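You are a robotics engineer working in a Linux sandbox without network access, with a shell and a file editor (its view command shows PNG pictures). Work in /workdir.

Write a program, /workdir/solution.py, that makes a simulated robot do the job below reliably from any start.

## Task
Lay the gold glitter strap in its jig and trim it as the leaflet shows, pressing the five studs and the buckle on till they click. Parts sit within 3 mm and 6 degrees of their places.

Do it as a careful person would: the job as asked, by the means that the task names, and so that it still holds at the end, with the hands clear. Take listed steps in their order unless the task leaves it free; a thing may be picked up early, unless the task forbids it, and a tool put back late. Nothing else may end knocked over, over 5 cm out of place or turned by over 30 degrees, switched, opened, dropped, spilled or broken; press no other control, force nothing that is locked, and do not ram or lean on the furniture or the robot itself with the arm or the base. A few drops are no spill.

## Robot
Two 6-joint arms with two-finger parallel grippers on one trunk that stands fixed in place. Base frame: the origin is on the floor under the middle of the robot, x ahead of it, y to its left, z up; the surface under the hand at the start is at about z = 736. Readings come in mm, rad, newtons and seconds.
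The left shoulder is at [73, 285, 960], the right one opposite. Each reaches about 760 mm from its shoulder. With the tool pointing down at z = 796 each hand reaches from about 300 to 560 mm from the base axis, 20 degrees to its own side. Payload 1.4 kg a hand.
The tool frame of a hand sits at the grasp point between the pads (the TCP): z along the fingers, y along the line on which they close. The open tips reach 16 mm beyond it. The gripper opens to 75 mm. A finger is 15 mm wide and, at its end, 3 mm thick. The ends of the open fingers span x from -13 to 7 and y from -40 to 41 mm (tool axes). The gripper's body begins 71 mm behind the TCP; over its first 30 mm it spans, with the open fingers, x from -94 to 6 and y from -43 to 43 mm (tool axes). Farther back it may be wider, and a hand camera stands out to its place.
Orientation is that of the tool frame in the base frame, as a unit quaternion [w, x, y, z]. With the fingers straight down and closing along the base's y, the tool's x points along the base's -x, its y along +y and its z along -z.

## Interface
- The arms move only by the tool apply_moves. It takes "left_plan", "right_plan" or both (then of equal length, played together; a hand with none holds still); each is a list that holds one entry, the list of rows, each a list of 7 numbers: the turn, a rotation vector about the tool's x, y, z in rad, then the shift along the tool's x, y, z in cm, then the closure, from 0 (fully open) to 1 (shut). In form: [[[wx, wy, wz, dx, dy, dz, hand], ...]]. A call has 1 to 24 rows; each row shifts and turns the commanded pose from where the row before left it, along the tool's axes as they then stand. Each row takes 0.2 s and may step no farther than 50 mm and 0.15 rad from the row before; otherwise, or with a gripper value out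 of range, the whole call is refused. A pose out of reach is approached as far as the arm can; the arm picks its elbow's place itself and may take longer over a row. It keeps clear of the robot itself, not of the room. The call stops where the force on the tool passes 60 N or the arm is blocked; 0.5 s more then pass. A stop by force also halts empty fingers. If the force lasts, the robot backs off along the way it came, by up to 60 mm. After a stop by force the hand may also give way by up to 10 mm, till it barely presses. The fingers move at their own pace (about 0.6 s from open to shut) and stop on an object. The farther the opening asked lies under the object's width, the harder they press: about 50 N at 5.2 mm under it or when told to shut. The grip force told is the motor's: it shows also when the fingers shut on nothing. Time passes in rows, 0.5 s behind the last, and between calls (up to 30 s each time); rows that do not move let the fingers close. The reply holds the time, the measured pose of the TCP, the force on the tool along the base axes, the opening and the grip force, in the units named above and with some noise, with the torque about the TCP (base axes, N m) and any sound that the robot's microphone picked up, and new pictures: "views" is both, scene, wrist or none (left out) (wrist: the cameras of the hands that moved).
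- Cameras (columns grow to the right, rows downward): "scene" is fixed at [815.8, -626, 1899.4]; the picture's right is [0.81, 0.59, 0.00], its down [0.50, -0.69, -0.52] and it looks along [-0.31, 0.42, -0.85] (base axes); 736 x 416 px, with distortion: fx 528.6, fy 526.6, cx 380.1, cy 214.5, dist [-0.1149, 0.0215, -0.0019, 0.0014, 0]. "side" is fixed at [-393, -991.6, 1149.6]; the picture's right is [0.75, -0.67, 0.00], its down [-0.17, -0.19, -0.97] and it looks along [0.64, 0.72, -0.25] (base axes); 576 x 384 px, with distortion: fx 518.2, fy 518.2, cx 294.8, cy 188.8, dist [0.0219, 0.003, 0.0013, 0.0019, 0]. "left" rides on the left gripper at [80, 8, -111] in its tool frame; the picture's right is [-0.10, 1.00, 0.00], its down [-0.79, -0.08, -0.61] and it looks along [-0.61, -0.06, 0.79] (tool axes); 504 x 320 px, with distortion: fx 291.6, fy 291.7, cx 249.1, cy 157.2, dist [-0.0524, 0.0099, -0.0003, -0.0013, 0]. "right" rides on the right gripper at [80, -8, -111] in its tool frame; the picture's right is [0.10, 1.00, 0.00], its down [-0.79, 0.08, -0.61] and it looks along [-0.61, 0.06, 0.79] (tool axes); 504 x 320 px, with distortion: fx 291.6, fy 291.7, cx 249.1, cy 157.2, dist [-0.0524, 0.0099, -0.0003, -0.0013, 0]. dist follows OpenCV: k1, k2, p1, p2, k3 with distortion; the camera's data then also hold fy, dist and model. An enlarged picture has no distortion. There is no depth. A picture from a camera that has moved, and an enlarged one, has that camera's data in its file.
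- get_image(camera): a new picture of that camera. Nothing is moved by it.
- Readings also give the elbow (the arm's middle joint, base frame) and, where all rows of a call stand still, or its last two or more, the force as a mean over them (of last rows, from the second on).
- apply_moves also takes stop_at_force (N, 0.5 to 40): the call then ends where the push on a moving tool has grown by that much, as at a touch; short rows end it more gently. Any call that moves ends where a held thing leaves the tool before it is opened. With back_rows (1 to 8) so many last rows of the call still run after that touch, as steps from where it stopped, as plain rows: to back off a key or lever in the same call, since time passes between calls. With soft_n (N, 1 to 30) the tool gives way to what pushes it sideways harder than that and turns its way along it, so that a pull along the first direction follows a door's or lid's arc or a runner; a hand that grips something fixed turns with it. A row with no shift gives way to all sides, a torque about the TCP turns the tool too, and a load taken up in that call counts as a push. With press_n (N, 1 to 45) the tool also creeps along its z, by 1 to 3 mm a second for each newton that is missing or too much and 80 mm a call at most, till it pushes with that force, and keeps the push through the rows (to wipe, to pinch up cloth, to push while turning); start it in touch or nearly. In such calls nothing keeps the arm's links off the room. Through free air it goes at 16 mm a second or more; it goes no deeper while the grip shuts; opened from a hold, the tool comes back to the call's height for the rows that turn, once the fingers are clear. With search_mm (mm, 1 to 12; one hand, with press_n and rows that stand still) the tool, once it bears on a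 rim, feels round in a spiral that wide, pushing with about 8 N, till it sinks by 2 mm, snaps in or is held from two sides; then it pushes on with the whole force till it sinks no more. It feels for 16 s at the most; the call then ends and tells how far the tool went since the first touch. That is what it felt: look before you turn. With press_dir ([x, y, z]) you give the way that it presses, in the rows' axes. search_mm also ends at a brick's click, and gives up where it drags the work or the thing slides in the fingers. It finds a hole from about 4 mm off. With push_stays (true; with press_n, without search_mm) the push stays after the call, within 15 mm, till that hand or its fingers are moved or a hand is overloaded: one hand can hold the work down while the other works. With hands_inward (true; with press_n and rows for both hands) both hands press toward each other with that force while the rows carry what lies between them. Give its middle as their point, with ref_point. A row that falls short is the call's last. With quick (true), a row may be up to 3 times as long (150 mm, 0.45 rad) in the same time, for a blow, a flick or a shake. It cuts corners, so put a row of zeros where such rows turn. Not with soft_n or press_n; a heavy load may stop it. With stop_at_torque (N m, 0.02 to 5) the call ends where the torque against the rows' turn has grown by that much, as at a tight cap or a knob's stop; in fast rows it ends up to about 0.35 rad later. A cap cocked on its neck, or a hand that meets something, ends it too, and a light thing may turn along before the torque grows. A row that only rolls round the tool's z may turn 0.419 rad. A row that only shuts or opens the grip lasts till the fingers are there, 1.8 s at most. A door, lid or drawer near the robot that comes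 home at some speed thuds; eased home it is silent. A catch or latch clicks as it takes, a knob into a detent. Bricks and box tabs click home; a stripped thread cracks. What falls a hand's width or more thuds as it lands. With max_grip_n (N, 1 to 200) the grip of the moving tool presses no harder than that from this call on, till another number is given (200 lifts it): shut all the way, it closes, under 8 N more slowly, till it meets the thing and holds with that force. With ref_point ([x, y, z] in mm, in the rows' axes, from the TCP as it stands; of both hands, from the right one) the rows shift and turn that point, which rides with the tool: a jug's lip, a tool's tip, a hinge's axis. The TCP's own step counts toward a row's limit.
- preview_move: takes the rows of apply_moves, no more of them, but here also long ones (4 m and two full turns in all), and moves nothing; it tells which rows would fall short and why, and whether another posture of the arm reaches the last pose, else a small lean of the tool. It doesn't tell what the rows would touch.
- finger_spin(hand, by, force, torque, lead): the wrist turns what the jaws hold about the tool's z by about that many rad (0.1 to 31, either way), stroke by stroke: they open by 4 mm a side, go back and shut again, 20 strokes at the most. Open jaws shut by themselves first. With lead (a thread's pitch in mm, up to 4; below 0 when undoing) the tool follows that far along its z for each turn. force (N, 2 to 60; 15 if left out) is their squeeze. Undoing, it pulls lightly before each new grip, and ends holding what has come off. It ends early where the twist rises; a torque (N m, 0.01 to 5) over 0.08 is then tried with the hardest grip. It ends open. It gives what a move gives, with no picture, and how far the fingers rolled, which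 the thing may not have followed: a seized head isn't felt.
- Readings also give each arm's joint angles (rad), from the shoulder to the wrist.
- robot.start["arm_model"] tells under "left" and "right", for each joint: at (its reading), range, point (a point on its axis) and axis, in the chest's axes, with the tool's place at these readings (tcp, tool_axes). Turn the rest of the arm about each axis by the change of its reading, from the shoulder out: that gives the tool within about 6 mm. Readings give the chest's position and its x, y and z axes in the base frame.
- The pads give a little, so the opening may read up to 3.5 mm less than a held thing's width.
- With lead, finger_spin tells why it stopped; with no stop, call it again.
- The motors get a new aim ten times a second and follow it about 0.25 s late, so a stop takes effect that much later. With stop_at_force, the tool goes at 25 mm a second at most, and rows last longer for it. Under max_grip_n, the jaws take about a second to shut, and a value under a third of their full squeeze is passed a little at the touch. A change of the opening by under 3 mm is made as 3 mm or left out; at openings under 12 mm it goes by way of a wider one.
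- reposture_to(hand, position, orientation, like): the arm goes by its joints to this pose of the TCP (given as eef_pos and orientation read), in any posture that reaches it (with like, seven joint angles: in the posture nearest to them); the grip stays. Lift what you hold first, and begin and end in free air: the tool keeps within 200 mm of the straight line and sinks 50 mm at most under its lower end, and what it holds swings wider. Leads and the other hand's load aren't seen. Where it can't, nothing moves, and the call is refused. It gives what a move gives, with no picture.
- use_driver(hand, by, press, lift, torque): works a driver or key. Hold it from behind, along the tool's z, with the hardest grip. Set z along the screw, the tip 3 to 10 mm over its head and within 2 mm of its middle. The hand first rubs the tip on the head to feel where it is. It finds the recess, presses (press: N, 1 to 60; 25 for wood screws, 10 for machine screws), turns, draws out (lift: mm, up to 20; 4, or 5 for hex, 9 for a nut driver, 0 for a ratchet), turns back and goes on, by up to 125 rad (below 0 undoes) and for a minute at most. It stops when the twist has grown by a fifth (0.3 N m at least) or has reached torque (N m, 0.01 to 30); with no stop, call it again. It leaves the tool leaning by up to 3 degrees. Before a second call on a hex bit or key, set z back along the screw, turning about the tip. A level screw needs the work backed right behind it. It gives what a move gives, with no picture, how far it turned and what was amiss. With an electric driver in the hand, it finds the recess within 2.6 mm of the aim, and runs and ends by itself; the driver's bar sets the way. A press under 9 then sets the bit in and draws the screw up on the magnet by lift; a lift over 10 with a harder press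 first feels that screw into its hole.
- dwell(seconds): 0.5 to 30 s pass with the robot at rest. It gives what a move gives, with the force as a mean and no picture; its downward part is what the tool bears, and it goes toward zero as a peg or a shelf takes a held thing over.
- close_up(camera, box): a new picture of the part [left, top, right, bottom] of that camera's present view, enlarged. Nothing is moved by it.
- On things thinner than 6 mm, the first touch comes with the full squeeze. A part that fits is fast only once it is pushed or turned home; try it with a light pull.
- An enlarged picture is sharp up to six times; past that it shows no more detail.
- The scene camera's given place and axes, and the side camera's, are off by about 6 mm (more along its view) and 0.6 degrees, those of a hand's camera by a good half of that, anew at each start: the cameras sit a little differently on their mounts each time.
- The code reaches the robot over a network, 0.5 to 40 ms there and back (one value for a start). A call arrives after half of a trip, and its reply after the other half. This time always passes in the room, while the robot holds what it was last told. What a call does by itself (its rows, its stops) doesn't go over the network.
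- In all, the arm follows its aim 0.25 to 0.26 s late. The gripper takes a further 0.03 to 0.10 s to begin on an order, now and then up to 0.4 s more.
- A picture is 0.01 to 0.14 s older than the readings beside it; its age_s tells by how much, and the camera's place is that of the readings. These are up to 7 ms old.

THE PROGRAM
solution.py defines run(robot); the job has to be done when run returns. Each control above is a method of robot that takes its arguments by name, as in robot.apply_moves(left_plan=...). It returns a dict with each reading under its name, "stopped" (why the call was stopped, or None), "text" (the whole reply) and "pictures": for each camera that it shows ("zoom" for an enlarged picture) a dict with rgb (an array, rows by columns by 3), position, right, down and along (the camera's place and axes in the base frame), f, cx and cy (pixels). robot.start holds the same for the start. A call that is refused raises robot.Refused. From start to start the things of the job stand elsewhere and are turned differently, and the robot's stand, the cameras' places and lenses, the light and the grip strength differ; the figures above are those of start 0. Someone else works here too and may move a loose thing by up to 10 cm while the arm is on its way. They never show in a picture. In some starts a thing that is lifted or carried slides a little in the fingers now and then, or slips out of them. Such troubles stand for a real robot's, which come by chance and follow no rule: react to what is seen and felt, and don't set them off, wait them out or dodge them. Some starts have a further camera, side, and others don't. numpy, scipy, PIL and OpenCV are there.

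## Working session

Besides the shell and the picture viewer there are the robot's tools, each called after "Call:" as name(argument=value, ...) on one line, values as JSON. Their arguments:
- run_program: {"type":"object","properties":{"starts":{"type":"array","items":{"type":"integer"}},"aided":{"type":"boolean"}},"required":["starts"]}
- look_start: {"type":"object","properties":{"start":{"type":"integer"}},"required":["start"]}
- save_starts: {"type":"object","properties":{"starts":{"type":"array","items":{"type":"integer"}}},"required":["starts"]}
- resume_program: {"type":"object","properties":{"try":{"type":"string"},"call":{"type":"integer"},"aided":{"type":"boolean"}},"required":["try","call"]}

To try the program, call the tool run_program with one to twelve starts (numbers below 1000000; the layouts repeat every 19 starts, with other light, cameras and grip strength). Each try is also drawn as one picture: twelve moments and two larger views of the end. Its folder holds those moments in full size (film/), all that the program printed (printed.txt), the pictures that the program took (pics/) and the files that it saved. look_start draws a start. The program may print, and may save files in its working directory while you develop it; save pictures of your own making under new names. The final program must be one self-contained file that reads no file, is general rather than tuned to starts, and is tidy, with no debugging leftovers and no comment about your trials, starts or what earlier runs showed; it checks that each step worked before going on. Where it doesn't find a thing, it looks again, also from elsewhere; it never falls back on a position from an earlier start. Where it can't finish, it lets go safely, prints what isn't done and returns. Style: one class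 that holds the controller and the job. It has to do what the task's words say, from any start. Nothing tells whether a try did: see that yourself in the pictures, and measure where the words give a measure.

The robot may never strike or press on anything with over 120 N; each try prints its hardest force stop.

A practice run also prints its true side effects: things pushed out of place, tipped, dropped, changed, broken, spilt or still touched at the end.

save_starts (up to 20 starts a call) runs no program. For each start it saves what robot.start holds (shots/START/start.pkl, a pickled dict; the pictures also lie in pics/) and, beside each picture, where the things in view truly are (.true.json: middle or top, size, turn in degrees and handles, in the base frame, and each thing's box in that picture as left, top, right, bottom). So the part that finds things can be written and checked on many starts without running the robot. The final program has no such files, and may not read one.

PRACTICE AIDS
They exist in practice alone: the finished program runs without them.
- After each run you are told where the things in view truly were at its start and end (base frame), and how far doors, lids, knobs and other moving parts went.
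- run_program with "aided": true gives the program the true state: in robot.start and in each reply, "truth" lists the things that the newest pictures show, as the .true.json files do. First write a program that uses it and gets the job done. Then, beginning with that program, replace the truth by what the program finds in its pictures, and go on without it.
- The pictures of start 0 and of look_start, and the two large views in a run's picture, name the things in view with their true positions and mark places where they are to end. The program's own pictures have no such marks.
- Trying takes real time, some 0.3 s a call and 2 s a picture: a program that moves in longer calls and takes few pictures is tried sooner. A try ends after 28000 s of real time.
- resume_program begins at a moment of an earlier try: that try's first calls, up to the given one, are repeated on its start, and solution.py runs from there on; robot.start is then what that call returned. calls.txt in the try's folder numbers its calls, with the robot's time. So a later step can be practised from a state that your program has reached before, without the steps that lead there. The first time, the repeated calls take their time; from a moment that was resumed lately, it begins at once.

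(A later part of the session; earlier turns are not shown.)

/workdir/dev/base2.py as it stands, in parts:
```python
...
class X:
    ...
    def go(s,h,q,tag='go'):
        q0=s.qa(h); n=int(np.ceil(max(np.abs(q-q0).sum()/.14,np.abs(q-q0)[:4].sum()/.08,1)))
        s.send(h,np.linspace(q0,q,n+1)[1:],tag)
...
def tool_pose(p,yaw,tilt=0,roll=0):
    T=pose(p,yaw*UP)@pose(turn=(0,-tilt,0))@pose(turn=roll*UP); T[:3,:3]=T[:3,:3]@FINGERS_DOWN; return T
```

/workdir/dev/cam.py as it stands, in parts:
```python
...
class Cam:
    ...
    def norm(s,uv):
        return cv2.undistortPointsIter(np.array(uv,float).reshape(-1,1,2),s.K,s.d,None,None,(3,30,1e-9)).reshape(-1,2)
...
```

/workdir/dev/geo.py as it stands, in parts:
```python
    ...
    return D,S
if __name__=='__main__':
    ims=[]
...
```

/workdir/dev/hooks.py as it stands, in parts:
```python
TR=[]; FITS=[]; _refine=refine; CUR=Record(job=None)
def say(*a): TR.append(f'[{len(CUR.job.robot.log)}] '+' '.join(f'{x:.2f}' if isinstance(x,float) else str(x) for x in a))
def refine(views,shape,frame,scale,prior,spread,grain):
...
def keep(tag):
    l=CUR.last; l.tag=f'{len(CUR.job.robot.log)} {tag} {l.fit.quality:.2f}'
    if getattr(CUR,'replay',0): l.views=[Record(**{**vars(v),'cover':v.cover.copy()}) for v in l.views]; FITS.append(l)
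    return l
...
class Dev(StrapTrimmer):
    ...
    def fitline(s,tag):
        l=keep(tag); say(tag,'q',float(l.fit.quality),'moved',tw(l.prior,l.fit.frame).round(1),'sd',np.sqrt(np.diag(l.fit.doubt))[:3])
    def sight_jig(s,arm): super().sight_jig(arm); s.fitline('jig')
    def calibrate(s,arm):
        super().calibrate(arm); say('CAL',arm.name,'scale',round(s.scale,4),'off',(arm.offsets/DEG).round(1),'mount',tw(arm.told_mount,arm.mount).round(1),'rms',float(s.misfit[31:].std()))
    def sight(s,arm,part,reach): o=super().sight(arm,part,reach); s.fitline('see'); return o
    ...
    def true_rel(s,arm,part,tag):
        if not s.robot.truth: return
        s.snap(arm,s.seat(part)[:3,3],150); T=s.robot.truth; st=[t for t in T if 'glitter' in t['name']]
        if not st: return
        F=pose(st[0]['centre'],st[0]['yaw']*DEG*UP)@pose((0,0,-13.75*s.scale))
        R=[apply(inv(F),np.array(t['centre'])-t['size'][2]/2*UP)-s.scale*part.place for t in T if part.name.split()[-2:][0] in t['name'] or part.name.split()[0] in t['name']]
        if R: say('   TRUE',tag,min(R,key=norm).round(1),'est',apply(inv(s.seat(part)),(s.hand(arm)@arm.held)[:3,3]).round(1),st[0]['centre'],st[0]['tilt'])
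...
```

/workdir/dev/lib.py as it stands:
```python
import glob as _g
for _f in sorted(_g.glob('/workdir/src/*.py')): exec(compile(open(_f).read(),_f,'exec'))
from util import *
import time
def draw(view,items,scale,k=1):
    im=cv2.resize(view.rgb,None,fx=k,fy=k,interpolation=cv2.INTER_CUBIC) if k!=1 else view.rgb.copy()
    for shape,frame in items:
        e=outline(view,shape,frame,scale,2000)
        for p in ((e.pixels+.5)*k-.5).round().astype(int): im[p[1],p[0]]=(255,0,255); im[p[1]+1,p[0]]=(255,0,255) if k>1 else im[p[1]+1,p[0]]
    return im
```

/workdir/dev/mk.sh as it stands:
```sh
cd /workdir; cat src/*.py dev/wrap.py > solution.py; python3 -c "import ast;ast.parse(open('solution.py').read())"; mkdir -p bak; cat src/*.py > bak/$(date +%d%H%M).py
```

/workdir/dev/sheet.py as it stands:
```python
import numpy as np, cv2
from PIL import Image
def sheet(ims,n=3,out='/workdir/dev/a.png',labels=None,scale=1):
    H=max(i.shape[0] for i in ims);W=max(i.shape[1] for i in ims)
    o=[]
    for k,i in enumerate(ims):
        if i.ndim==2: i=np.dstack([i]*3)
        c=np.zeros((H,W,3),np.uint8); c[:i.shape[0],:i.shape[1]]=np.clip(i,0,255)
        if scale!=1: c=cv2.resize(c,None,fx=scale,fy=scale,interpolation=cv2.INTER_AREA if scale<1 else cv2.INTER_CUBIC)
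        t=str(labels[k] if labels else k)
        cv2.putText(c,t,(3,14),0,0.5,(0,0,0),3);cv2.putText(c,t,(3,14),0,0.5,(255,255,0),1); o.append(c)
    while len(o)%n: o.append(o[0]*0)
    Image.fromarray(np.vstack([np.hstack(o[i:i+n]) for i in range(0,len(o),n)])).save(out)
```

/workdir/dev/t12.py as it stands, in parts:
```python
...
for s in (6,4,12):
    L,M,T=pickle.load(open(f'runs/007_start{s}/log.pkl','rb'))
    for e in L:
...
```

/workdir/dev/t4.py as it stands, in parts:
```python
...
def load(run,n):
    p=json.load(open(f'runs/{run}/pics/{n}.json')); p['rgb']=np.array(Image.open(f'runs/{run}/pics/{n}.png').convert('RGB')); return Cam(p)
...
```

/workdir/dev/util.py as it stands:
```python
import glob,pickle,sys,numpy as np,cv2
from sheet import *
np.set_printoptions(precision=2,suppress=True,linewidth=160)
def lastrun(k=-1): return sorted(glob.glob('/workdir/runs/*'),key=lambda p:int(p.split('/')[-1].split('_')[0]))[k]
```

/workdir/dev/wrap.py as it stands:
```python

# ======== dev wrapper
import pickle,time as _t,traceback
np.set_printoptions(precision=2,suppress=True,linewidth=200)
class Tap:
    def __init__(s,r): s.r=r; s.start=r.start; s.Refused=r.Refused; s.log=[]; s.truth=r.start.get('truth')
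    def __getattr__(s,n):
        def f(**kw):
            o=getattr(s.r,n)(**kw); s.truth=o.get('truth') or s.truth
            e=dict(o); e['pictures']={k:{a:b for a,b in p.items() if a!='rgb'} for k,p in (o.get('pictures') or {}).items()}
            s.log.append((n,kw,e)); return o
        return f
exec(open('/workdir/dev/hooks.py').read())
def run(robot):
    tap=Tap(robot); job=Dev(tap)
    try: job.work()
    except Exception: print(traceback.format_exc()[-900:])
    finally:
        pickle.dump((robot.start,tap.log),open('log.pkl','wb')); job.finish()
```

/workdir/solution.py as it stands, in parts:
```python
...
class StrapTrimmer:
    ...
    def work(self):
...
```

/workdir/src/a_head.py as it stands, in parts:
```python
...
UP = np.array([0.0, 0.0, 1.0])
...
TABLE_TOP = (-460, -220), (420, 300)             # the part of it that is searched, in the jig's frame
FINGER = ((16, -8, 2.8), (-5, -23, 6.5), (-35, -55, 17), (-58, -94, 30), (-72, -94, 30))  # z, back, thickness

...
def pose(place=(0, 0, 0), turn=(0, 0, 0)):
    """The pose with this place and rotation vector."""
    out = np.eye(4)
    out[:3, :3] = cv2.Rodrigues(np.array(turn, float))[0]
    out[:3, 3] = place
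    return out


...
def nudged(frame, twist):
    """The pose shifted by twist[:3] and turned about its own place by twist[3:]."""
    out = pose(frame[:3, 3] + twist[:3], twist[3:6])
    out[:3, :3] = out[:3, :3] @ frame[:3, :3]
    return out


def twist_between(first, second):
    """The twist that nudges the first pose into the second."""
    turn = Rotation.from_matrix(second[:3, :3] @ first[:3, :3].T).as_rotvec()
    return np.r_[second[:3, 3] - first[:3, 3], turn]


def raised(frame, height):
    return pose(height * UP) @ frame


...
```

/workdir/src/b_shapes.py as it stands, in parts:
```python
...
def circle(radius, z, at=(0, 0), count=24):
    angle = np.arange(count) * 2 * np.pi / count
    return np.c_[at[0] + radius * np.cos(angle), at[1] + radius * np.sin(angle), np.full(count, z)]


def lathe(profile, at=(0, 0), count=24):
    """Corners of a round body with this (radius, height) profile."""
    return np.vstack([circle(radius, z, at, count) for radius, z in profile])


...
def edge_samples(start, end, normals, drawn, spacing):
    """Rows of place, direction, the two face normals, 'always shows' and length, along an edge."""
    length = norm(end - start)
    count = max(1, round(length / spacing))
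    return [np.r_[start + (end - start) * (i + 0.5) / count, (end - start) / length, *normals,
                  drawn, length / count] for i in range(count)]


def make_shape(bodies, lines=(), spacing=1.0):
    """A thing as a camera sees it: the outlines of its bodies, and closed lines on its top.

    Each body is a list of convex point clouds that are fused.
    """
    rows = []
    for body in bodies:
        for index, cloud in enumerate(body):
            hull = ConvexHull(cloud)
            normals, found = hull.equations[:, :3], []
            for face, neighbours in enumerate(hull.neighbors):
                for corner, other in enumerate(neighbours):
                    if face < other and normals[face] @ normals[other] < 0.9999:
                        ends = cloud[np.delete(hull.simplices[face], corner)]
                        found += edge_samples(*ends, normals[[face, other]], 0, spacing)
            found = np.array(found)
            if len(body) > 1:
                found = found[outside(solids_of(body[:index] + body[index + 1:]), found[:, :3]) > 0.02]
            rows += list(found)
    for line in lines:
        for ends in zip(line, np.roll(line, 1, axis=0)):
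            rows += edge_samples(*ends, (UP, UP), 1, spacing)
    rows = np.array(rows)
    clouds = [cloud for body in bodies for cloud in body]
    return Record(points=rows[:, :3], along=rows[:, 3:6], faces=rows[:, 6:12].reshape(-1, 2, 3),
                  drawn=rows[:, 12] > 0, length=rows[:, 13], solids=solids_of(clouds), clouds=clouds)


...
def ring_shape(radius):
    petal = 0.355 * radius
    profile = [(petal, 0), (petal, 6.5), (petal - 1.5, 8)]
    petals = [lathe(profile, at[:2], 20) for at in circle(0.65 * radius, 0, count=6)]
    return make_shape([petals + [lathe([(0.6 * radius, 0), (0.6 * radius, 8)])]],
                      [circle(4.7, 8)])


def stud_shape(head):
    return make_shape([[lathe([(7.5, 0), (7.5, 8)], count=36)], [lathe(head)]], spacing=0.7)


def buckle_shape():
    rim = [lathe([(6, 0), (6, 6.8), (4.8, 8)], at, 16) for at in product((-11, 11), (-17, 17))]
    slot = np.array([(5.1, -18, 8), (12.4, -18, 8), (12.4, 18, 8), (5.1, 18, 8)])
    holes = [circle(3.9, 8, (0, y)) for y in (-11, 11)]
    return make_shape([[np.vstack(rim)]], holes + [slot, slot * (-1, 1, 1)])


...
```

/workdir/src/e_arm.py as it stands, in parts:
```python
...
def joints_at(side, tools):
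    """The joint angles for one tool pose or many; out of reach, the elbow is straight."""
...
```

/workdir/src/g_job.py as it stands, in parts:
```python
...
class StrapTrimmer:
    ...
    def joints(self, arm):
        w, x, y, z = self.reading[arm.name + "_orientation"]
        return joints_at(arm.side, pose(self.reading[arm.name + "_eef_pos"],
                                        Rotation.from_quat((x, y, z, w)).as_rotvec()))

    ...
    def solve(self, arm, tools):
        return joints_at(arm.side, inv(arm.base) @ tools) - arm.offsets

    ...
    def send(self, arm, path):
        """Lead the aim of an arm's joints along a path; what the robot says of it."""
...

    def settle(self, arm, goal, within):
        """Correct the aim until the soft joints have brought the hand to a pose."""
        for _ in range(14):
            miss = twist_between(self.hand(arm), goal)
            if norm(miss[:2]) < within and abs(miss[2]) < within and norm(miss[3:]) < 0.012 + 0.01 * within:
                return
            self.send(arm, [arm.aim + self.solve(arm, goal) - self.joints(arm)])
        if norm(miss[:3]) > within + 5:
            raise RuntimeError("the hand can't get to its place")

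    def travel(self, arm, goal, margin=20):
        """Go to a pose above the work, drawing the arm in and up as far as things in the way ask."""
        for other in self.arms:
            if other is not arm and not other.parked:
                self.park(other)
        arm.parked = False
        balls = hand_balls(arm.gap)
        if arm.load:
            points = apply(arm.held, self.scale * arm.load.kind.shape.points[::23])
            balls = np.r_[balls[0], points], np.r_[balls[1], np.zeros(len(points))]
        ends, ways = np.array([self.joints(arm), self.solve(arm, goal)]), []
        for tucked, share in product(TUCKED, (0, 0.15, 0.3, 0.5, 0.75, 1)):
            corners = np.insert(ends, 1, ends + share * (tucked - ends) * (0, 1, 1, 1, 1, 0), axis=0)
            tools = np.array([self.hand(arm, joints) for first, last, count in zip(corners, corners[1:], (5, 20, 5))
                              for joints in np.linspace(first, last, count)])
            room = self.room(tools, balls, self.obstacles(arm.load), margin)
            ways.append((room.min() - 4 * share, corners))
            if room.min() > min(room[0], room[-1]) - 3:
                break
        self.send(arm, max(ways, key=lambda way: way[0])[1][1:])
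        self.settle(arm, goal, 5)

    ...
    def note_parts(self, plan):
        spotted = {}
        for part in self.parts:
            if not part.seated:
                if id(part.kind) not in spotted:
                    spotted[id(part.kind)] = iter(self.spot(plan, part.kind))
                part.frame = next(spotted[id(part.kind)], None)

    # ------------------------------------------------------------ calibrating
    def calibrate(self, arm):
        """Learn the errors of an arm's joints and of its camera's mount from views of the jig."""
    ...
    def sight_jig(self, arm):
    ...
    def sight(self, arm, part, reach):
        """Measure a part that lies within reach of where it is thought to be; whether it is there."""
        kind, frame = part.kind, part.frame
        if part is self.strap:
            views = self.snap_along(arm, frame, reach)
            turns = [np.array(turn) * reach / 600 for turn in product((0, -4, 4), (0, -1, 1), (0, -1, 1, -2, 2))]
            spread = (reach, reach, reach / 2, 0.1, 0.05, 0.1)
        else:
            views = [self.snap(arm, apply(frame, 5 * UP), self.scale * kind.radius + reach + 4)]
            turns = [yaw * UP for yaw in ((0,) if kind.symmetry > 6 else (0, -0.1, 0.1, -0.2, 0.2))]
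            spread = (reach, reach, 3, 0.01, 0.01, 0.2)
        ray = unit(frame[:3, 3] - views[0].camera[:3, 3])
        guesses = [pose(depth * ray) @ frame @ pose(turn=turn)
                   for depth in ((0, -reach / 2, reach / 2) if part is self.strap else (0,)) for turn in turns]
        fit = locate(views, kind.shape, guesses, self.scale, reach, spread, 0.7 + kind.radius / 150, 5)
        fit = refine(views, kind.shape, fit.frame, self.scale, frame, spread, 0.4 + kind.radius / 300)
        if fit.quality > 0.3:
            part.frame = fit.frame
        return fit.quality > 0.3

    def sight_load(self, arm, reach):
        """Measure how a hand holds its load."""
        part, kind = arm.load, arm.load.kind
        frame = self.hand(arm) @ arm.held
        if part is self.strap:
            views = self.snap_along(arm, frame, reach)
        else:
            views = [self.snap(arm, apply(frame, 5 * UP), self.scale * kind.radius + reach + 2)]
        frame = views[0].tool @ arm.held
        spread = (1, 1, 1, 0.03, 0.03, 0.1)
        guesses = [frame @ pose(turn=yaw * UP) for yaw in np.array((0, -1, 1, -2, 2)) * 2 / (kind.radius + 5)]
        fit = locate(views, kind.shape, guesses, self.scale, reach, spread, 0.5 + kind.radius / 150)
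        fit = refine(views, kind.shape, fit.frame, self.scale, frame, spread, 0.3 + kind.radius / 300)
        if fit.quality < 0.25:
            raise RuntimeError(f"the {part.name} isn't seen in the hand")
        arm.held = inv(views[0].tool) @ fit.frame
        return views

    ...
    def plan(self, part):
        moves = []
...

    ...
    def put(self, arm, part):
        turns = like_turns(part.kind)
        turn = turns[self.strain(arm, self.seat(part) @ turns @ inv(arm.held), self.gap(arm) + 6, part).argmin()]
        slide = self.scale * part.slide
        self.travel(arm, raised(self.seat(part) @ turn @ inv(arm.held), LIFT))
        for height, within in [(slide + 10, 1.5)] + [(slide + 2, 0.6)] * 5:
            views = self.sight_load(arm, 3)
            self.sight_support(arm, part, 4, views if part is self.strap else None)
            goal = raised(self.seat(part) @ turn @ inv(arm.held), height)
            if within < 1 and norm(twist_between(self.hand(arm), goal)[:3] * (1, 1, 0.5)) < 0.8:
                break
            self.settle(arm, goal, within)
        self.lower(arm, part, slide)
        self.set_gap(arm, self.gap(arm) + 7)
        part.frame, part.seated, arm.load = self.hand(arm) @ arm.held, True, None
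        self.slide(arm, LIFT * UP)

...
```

```bash
cd /workdir
cat > dev/replay.py <<'E'
import sys,glob,pickle,os
from util import *
from PIL import Image
class End(BaseException): pass
class Replay:
    class Refused(Exception): pass
    def __init__(s,d,stop=10**9):
        s.start,s.L=pickle.load(open(d+'/log.pkl','rb')); s.log=[]; s.stop=stop; s.truth=s.start.get('truth')
        s.P=iter(sorted(glob.glob(d+'/pics/*_zoom.png'),key=lambda p:int(os.path.basename(p).split('_')[0])))
    def __getattr__(s,n):
        def f(**kw):
            if len(s.log)>=min(len(s.L),s.stop): raise End
            m,k,o=s.L[len(s.log)]; s.log.append(1)
            if m!=n: print('diverged at',len(s.log)); raise End
            s.truth=o.get('truth') or s.truth
            if 'zoom' in o['pictures']: o={**o,'pictures':{'zoom':{**o['pictures']['zoom'],'rgb':np.array(Image.open(next(s.P)).convert('RGB'))}}}
            return o
        return f
def rundir(a): return sorted(glob.glob(f'/workdir/runs/*{a}' if '_' in a else f'/workdir/runs/*_start{a}'))[-1]
def replay(d,stop=10**9):
    G={}; src=open(d+'/solution.py').read()
    if os.path.exists(d+'/hooks.py'): src=src.replace('/workdir/dev/hooks.py',d+'/hooks.py')
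    exec(src,G); G['CUR'].replay=1; job=G['Dev'](Replay(d,stop))
    try: job.work()
    except (End,RuntimeError): pass
    return G,job
def overlay(G,l,frame=None):
    out=[]
    for v in l.views:
        im=v.rgb.copy(); im[v.cover>0]=im[v.cover>0]*.6+(0,0,50)
        e=G['outline'](v,l.shape,l.fit.frame if frame is None else frame,l.scale,2000)
        for p in e.pixels.round().astype(int): im[p[1]:p[1]+2,p[0]:p[0]+2]=(255,0,255)
        out.append(im if im.shape[1]<600 else cv2.resize(im,(504,320),interpolation=cv2.INTER_AREA))
    return out
if __name__=='__main__':
    N=list(map(int,sys.argv[2:])); G,job=replay(rundir(sys.argv[1]),max(N)); ims=[];lab=[]
    for l in G['FITS']:
        if int(l.tag.split()[0]) in N:
            for im in overlay(G,l): ims.append(im); lab.append(l.tag)
    sheet(ims,3,labels=lab)
E
sed -i "s|^def run(robot):|def run(robot):\n    open('hooks.py','w').write(open('/workdir/dev/hooks'+'.py').read())|" dev/wrap.py
python3 dev/replay.py 7 75 97 131 212 214 228
```

```text
(no output)
```

View /workdir/dev/a.png

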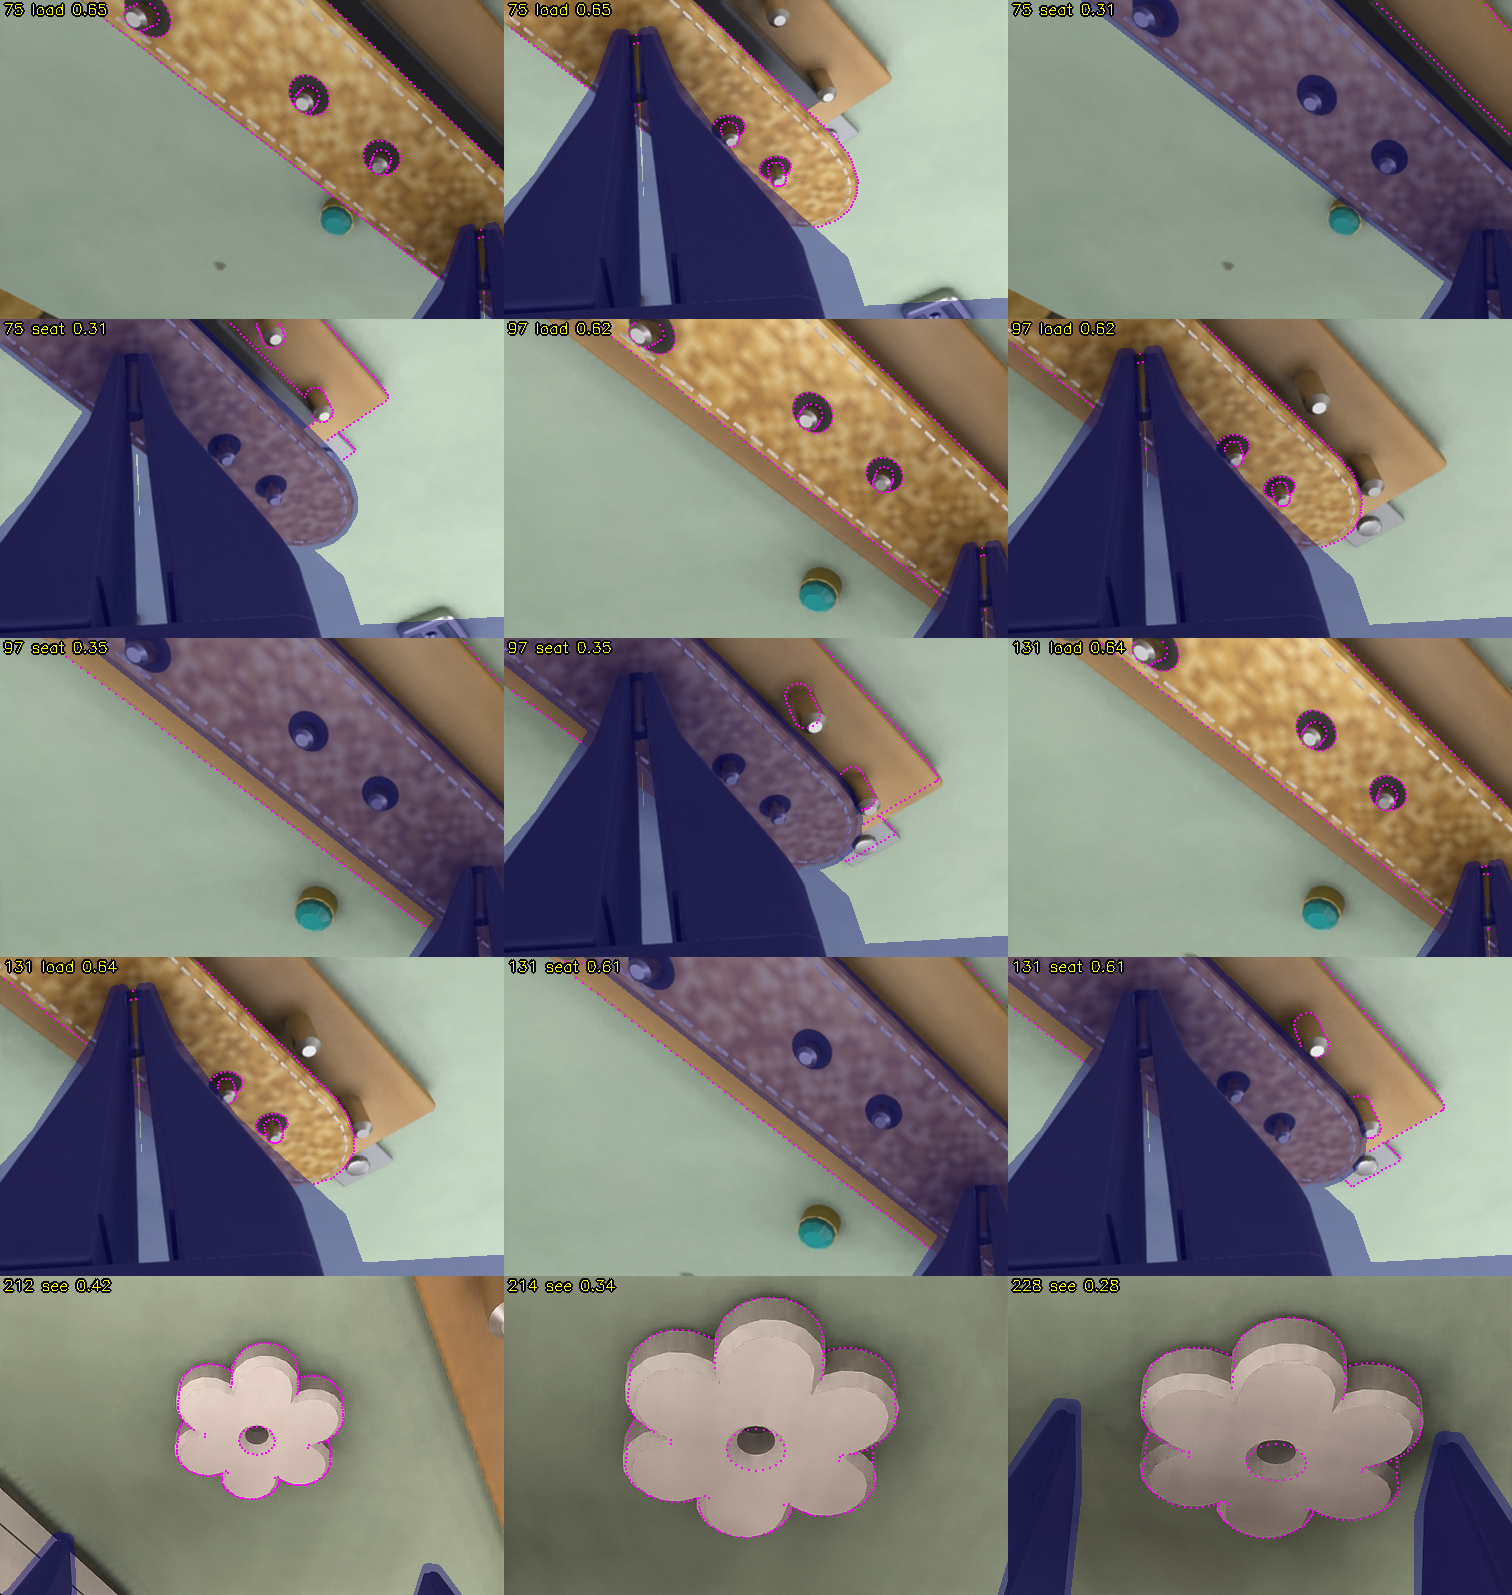

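```bash
cd /workdir && cat > dev/t17.py <<'E'
from lib import *
from replay import rundir
start,L=pickle.load(open(rundir(sys.argv[1])+'/log.pkl','rb'))
np.set_printoptions(formatter={'float':lambda v:f'{v:.0f}'})
aim={}
for h in ('left','right'):
    m=start['arm_model'][h]; aim[h]=pose(m['tcp']+960*UP,Rotation.from_matrix(np.transpose(m['tool_axes'])).as_rotvec())
prev=None
for i,(n,kw,o) in enumerate(L,1):
    if n!='apply_moves': continue
    h='left' if 'left_plan' in kw else 'right'; sd=1 if h=='left' else -1
    for r in kw[h+'_plan'][0]: aim[h]=aim[h]@pose(np.array(r[3:6])*10,r[:3])
    T=pose(o[h+'_eef_pos'],Rotation.from_quat(np.roll(o[h+'_orientation'],-1)).as_rotvec()); q=joints_at(sd,T); qa=joints_at(sd,aim[h])
    if int(sys.argv[2])<=i<=int(sys.argv[3]): print(i,'dcmd',(qa-prev[0])*1e3,'dq',(q-prev[1])*1e3,'lag',(qa-q)*1e3,'cmd',(aim[h][:3,3]%100).round(1).tolist(),(T[:3,3]%100).round(1).tolist())
    prev=qa,q
E
python3 dev/t17.py 7 82 95;  python3 dev/t17.py 7 132 142
```

```text
82 dcmd [-1 -2 38 -52 6 -10] dq [-2 -2 42 -58 4 -3] lag [-4 6 -3 -0 8 -3] cmd [59.1, 38.1, 84.4] [59.3, 38.7, 86.1]
83 dcmd [0 -1 -4 6 2 -7] dq [0 4 -8 8 2 -6] lag [-4 2 0 -1 8 -4] cmd [59.6, 38.3, 85.7] [59.7, 38.8, 86.4]
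84 dcmd [0 -4 4 -1 -0 -1] dq [0 -0 2 -2 0 -0] lag [-3 -2 2 -1 7 -4] cmd [59.6, 38.4, 86.7] [59.6, 39.0, 86.1]
85 dcmd [0 -4 1 0 -0 -0] dq [1 -3 6 -3 0 -1] lag [-4 -2 -3 2 7 -4] cmd [59.7, 38.4, 88.0] [59.3, 39.7, 86.1]
86 dcmd [-1 -1 -5 3 -1 0] dq [-1 3 -7 8 0 1] lag [-4 -6 -0 -3 6 -5] cmd [60.1, 37.6, 89.3] [58.8, 39.6, 86.3]
87 dcmd [0 -4 2 -5 -1 -1] dq [0 -4 7 -10 1 -2] lag [-4 -5 -6 2 5 -3] cmd [61.0, 37.0, 90.4] [59.7, 39.2, 86.4]
88 dcmd [0 0 -5 5 -1 2] dq [-2 0 -2 7 0 4] lag [-2 -5 -8 1 4 -5] cmd [61.0, 36.7, 91.4] [58.4, 39.1, 86.9]
89 dcmd [2 0 -3 -1 -1 -2] dq [2 1 -13 5 -1 -2] lag [-1 -7 2 -5 3 -6] cmd [62.4, 36.6, 92.0] [60.8, 38.0, 89.2]
90 dcmd [0 -1 10 -6 -0 -1] dq [1 -1 5 -8 -2 -5] lag [-2 -7 6 -3 5 -1] cmd [61.3, 37.5, 90.2] [61.2, 37.6, 88.2]
91 dcmd [-0 -0 4 2 1 4] dq [-1 0 1 3 0 0] lag [-1 -8 10 -4 6 3] cmd [59.8, 38.9, 89.4] [60.2, 38.1, 87.9]
92 dcmd [0 -1 4 -2 1 4] dq [0 -0 8 -3 4 7] lag [-1 -8 6 -3 3 -0] cmd [59.3, 39.7, 88.9] [59.2, 40.0, 86.5]
93 dcmd [0 -0 -4 1 -3 -3] dq [-0 0 0 -0 -0 2] lag [-1 -9 2 -1 -0 -5] cmd [59.9, 38.7, 89.8] [59.1, 40.0, 86.4]
94 dcmd [0 -0 -4 2 -3 -5] dq [1 1 -4 7 -2 -5] lag [-2 -10 2 -7 -1 -5] cmd [60.5, 37.6, 90.8] [58.8, 40.1, 86.9]
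95 dcmd [-0 -1 0 -5 -1 0] dq [1 -2 -2 -0 -2 -1] lag [-3 -10 4 -12 0 -4] cmd [61.4, 36.4, 91.3] [59.5, 39.6, 87.9]
132 dcmd [-1 4 -8 7 -5 1] dq [1 6 -20 25 -5 1] lag [-2 2 12 -17 0 2] cmd [59.3, 40.2, 85.7] [59.9, 40.9, 89.8]
133 dcmd [-1 -2 12 -18 -0 -0] dq [-1 -2 17 -26 0 1] lag [-2 2 7 -9 -1 1] cmd [59.7, 39.1, 83.8] [60.8, 39.7, 86.7]
134 dcmd [-0 -0 -5 8 -1 -1] dq [-0 -0 0 0 -0 0] lag [-2 3 2 -1 -1 -1] cmd [59.3, 39.2, 85.0] [60.7, 39.6, 86.8]
135 dcmd [0 0 -5 8 -1 -2] dq [0 -0 0 0 0 -0] lag [-2 3 -3 7 -2 -2] cmd [58.9, 39.4, 86.1] [60.7, 39.7, 86.9]
136 dcmd [0 1 -5 8 -1 -1] dq [1 1 -8 20 -4 -3] lag [-3 3 -1 -5 1 -1] cmd [58.6, 39.6, 87.1] [58.5, 41.1, 88.3]
137 dcmd [-1 -0 2 -12 3 2] dq [0 1 -7 -6 2 2] lag [-4 2 9 -11 2 -1] cmd [60.5, 38.3, 86.7] [61.6, 39.4, 89.6]
138 dcmd [-1 -1 9 -6 1 -0] dq [-1 0 15 -15 -0 1] lag [-4 1 3 -1 3 -2] cmd [59.2, 38.7, 85.0] [60.5, 39.7, 85.9]
139 dcmd [-0 -1 -6 9 1 -1] dq [-2 -0 -0 5 0 -0] lag [-3 0 -3 3 4 -2] cmd [59.1, 38.8, 87.0] [59.2, 39.7, 86.2]
140 dcmd [1 -1 -6 4 1 -1] dq [1 1 -6 11 -2 -1] lag [-3 -1 -2 -4 7 -2] cmd [60.3, 38.9, 88.7] [58.8, 40.5, 87.3]
141 dcmd [-0 -1 0 -7 2 1] dq [-2 -0 -11 -2 4 0] lag [-1 -2 9 -8 5 -1] cmd [61.8, 38.3, 89.3] [61.8, 37.6, 90.2]
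142 dcmd [2 -1 12 -4 -1 1] dq [4 -0 12 -6 -2 1] lag [-2 -3 9 -6 5 -1] cmd [60.4, 40.5, 87.0] [60.8, 40.2, 87.4]
```

```bash
cd /workdir && cat > dev/e5.py <<'E'
def run(robot):
    x=X(robot)
    for h,sd in x.side.items(): x.go(h,joints_at(sd,tool_pose([200,540*sd,980],sd*1.0)))
    h='right'; sd=-1
    T=tool_pose([450,-200,800],0,0); q=joints_at(sd,T); x.go(h,q)
    def seq(name,rows,n,**kw):
        P=[x.last['right_eef_pos']]; t=x.last['time_s']
        for i in range(n): x.last=robot.apply_moves(right_plan=[rows],**kw); P.append(x.last['right_eef_pos'])
        print(name,round((x.last['time_s']-t)/n,1))
        for k in range(3): print('   ',*(np.diff(P,axis=0)[:,k]*10).round().astype(int))
    seq('tiny',[[0,0,0,1e-4,0,0,0]],12)
    seq('0.1',[[0,0,0,.01,0,0,0]],24)
    seq('0.5',[[0,0,0,.05,0,0,0]],20)
    seq('5x0.1',[[0,0,0,.01,0,0,0]]*5,20)
    seq('-0.5+zeros',[[0,0,0,-.05,0,0,0]]+[[0]*7]*3,20)
    seq('-0.5 stop',[[0,0,0,-.05,0,0,0]],20,stop_at_force=30)
    seq('0.5 soft',[[0,0,0,.05,0,0,0]],20,soft_n=30)
    seq('2',[[0,0,0,.2,0,0,0]],20)
    seq('-6+6',[[0,0,0,0,0,-.6,0],[0,0,0,0,0,.6,0]],12)
E
cat src/[a-e]*.py dev/base2.py dev/e5.py > solution.py
```

```text
(no output)
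```

Call:
run_program(starts=[7], aided=true)

```text
start 7: the program ran to its end; ended at 170 s after 173 calls; force stops 0; side effects: none; picture: runs/014_start7/film.png
truly, at the start (base frame, mm): glitter strap middle [452.0, 229.0, 752.0], turned -15.0 degrees; large petal ring middle [538.0, -11.0, 743.0], turned 109.0 degrees; small petal ring middle [322.0, -171.0, 743.0], turned -24.0 degrees; yellow bead stud middle [293.0, -107.0, 745.0], turned 155.0 degrees; teal jewel stud middle [365.0, -33.0, 745.0], turned 67.0 degrees; teal jewel stud middle [398.0, 59.0, 745.0], turned -58.0 degrees; red jewel stud middle [317.0, -308.0, 745.0], turned 34.0 degrees; red jewel stud middle [303.0, 49.0, 745.0], turned -58.0 degrees; trim buckle middle [399.0, -259.0, 743.0], turned -11.0 degrees
truly, at the end (base frame, mm): glitter strap middle [452.0, 229.0, 752.0], turned -15.0 degrees; large petal ring middle [538.0, -11.0, 743.0], turned 109.0 degrees; small petal ring middle [322.0, -171.0, 743.0], turned -24.0 degrees; yellow bead stud middle [293.0, -107.0, 745.0], turned 155.0 degrees; teal jewel stud middle [365.0, -33.0, 745.0], turned 67.0 degrees; teal jewel stud middle [398.0, 59.0, 745.0], turned -58.0 degrees; red jewel stud middle [317.0, -308.0, 745.0], turned 34.0 degrees; red jewel stud middle [303.0, 49.0, 745.0], turned -58.0 degrees; trim buckle middle [399.0, -259.0, 743.0], turned -11.0 degrees; strap leaflet middle [723.0, 69.0, 881.0], turned -97.0 degrees
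tiny 0.7
    -1 0 0 0 0 0 0 0 0 0 0 0
    1 0 0 0 0 0 0 0 0 0 0 0
    1 0 0 0 0 0 0 0 0 0 0 0
0.1 0.7
    0 0 0 0 8 0 0 0 4 0 2 0 0 0 0 0 -1 8 -1 0 0 -11 2 0
    0 0 0 0 0 2 0 0 2 -1 0 0 0 0 0 0 4 1 -2 0 0 1 0 0
    0 0 0 0 0 1 -1 0 1 -2 1 0 0 0 0 0 0 -6 -3 0 0 -13 0 0
0.5 0.7
    0 -21 0 0 0 -23 -9 -17 0 -5 -8 0 0 -13 -2 -7 0 -8 -6 -1
    0 -4 0 0 0 5 -3 0 -1 -2 -3 0 0 -2 1 -1 0 -3 0 0
    0 -17 0 0 0 -13 -6 -14 0 -13 9 0 0 -3 -2 0 0 -5 4 -1
5x0.1 1.5
    -7 -2 -4 -13 -1 -11 -9 0 2 -3 -2 -17 0 0 -14 -1 -9 -9 0 -3
    9 -1 0 8 -2 -4 3 0 -3 1 0 -4 0 4 -7 0 1 3 0 -1
    5 -4 5 -2 -2 6 -5 0 12 -4 2 -4 0 0 -1 0 1 0 -1 6
-0.5+zeros 1.3
    0 0 0 0 2 0 19 2 23 0 0 22 0 1 22 0 0 8 0 12
    2 -1 1 0 2 0 6 -3 2 0 0 6 0 0 0 0 0 3 0 2
    0 -1 0 0 1 0 9 1 17 0 0 18 0 -1 14 0 0 6 0 3
-0.5 stop 0.7
    10 1 3 5 6 8 5 8 0 9 0 12 0 8 0 10 8 5 2 0
    5 0 -3 -2 6 -1 1 4 0 -3 0 1 1 -1 -2 5 1 2 -1 0
    -3 1 4 -5 -7 8 -4 7 0 -6 0 4 0 -2 -2 -2 -1 5 1 0
0.5 soft 0.7
    0 0 0 0 -6 -1 0 -16 0 -30 -1 0 -18 0 -14 0 -8 -3 -13 0
    0 0 1 0 5 -6 0 -1 0 -9 2 0 -3 0 -3 0 -4 5 -1 -1
    0 0 0 0 1 -2 0 -9 1 -22 -1 0 -14 0 -14 0 -6 -3 -3 0
2 0.7
    -30 -19 -19 -18 -21 -17 -14 -31 -12 -25 -19 -15 -14 -22 -27 -19 -18 -30 -12 -19
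    -6 2 -5 -1 -2 -2 5 -2 -6 0 3 -5 8 1 -3 1 1 -4 -3 3
    2 -6 1 11 -5 0 -6 7 0 2 0 -2 0 1 4 0 -1 -5 6 -5
-6+6 0.9
    17 -2 -6 -4 9 -3 -9 4 7 -1 1 -2
    -1 1 0 1 9 -6 -3 1 4 -1 2 0
    37 -2 1 1 -1 -8 5 -1 -3 1 -1 1
```

```bash
cd /workdir && python3 - <<'E'
s=open('src/g_job.py').read()
a=s.index("    def settle("); b=s.index("    def travel(")
s=s[:a]+'''    def settle(self, arm, goal, within, swing=0.0):
        """Correct the aim until the soft joints have brought the hand to a pose.

        Each try comes from above, and from one side by swing, so that friction and play stay alike.
        """
        wind_up = self.solve(arm, raised(goal, 6)) - self.solve(arm, goal) - swing * np.eye(6)[0]
        for attempt in range(12):
            hand = self.hand(arm)
            miss = twist_between(hand, goal)
            miss[3:] *= norm(miss[3:]) > 0.01 + 0.01 * within
            if norm(miss[:2]) < within and abs(miss[2]) < within and not miss[3:].any():
                return
            aim = arm.aim + (0.7 if attempt else 1) * (self.solve(arm, nudged(hand, miss)) - self.joints(arm))
            self.send(arm, [aim + wind_up, aim])
        if norm(miss[:3]) > within + 5:
            raise RuntimeError("the hand can't get to its place")

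'''+s[b:]
s=s.replace("self.settle(arm, goal, within)","self.settle(arm, goal, within, 0.014)")
s=s.replace("fit.quality > 0.3","fit.quality > 0.15").replace("fit.quality < 0.25","fit.quality < 0.1")
s=s.replace('''        for part in self.parts:
            move = self.plan(part)
            while not move.arm.sightings:
                self.calibrate(move.arm)
                move = self.plan(part)
''','''        for arm in self.arms[::-1]:
            self.calibrate(arm)
        for part in self.parts:
            move = self.plan(part)
''')
open('src/g_job.py','w').write(s)
s=open('src/b_shapes.py').read()
s=s.replace("def make_shape(bodies, lines=(), spacing=1.0):","def make_shape(bodies, lines=(), spacing=1.0, creases=False):")
s=s.replace("found += edge_samples(*ends, normals[[face, other]], 0, spacing)","""drawn = creases and normals[face] @ normals[other] < 0.85
                        found += edge_samples(*ends, normals[[face, other]], drawn, spacing)""")
s=s.replace("[circle(4.7, 8)])","[circle(4.7, 8)], creases=True)").replace("[lathe(head)]], spacing=0.7)","[lathe(head)]], spacing=0.7, creases=True)").replace("slot * (-1, 1, 1)])","slot * (-1, 1, 1)], creases=True)")
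open('src/b_shapes.py','w').write(s)
s=open('src/a_head.py').read()
s=s.replace("(-5, -23, 6.5), (-35, -55, 17), (-58, -94, 30), (-72, -94, 30))","(-5, -23, 6.5), (-58, -94, 31), (-72, -94, 31))")
open('src/a_head.py','w').write(s)
s=open('dev/hooks.py').read()
s=s.replace("def sight_jig(s,arm): super().sight_jig(arm); s.fitline('jig')","def sight_jig(s,arm): super().sight_jig(arm); s.jq=getattr(s,'jq',[])+[f'{len(s.robot.log)}:{keep(\"jig\").fit.quality:.2f}']")
s=s.replace("float(s.misfit[31:].std()))","float(s.misfit[31:].std()),*s.jq); s.jq=[]")
s=s.replace("'sd',np.sqrt(np.diag(l.fit.doubt))[:3])","'sd',float(np.sqrt(np.diag(l.fit.doubt))[:3].max()))").replace("if not s.robot.truth: return","if not s.robot.truth or part is s.strap: return")
s=s.replace("TR.append(f'[{len(CUR.job.robot.log)}] '+' '.join(f'{x:.2f}' if isinstance(x,float) else str(x) for x in a))","TR.append(f'{len(CUR.job.robot.log)} '+' '.join(' '.join(f'{x:.2f}' if isinstance(x,float) else str(x) for x in a).split()))")
s=s.replace("round(s.scale,4)","f'{s.scale:.4f}'")
open('dev/hooks.py','w').write(s)
E
sh dev/mk.sh
```

```text
(no output)
```

Call:
run_program(starts=[11], aided=true)

```text
start 11: the program ran to its end; ended at 237 s after 120 calls; force stops 0; side effects: wj trim strap is still touched; picture: runs/015_start11/film.png
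truly, at the start (base frame, mm): glitter strap middle [270.0, 237.0, 770.0], turned 136.0 degrees; large petal ring middle [455.0, 119.0, 748.0], turned -151.0 degrees; small petal ring middle [307.0, -295.0, 748.0], turned 176.0 degrees; yellow bead stud middle [438.0, -170.0, 750.0], turned 165.0 degrees; teal jewel stud middle [327.0, 21.0, 750.0], turned 133.0 degrees; teal jewel stud middle [507.0, -55.0, 750.0], turned -87.0 degrees; red jewel stud middle [282.0, -75.0, 750.0], turned 148.0 degrees; red jewel stud middle [340.0, -165.0, 750.0], turned -134.0 degrees; trim buckle middle [456.0, -57.0, 748.0], turned 144.0 degrees; strap leaflet middle [652.0, -49.0, 886.0], turned -88.0 degrees
truly, at the end (base frame, mm): glitter strap middle [386.0, -20.0, 823.0], turned -89.0 degrees; large petal ring middle [455.0, 119.0, 748.0], turned -151.0 degrees; small petal ring middle [307.0, -295.0, 748.0], turned 176.0 degrees; yellow bead stud middle [438.0, -170.0, 750.0], turned 165.0 degrees; teal jewel stud middle [327.0, 21.0, 750.0], turned 133.0 degrees; teal jewel stud middle [507.0, -55.0, 750.0], turned -87.0 degrees; red jewel stud middle [282.0, -75.0, 750.0], turned 148.0 degrees; red jewel stud middle [340.0, -165.0, 750.0], turned -134.0 degrees; trim buckle middle [456.0, -57.0, 748.0], turned 144.0 degrees; strap leaflet middle [652.0, -49.0, 886.0], turned -88.0 degrees
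Traceback (most recent call last):
  File "solution.py", line 1104, in run
    try: job.work()
         ~~~~~~~~^^
  File "solution.py", line 1082, in work
    self.put(move.arm, part)
    ~~~~~~~~^^^^^^^^^^^^^^^^
  File "solution.py", line 1060, in put
    self.settle(arm, goal, within, 0.014)
    ~~~~~~~~~~~^^^^^^^^^^^^^^^^^^^^^^^^^^
TypeError: Dev.settle() takes 4 positional arguments but 5 were given

real 154 cpu 23
```

```bash
cd /workdir && f=$(ls -d runs/* | tail -1)/trace.txt; wc $f; grep -E "CAL|PLAN|TRUE" $f; sed -n '/PLAN yellow/,/PLAN second teal/p' $f
```

```text
 14 183 866 runs/015_start11/trace.txt
50 CAL right scale 1.0025 off [-1.2 0.1 0.5 1.7 1.1 -0.7] mount [-1.5 -3.1 1.1 -0.1 -0.2 0.1] rms 1.24 20:0.59 25:0.57 31:0.56 35:0.59 38:0.53 42:0.65 46:0.66 50:0.60
90 CAL left scale 1.0018 off [ 0.2 0.1 1.3 -2.5 0.7 -1.5] mount [-0.1 2.2 -4.2 0.1 -0.1 0.1] rms 1.38 60:0.58 65:0.57 70:0.52 74:0.62 77:0.57 82:0.50 86:0.62 90:0.68
90 PLAN strap left 0.25 tilt -10 at [-265. -110. 16.]
```

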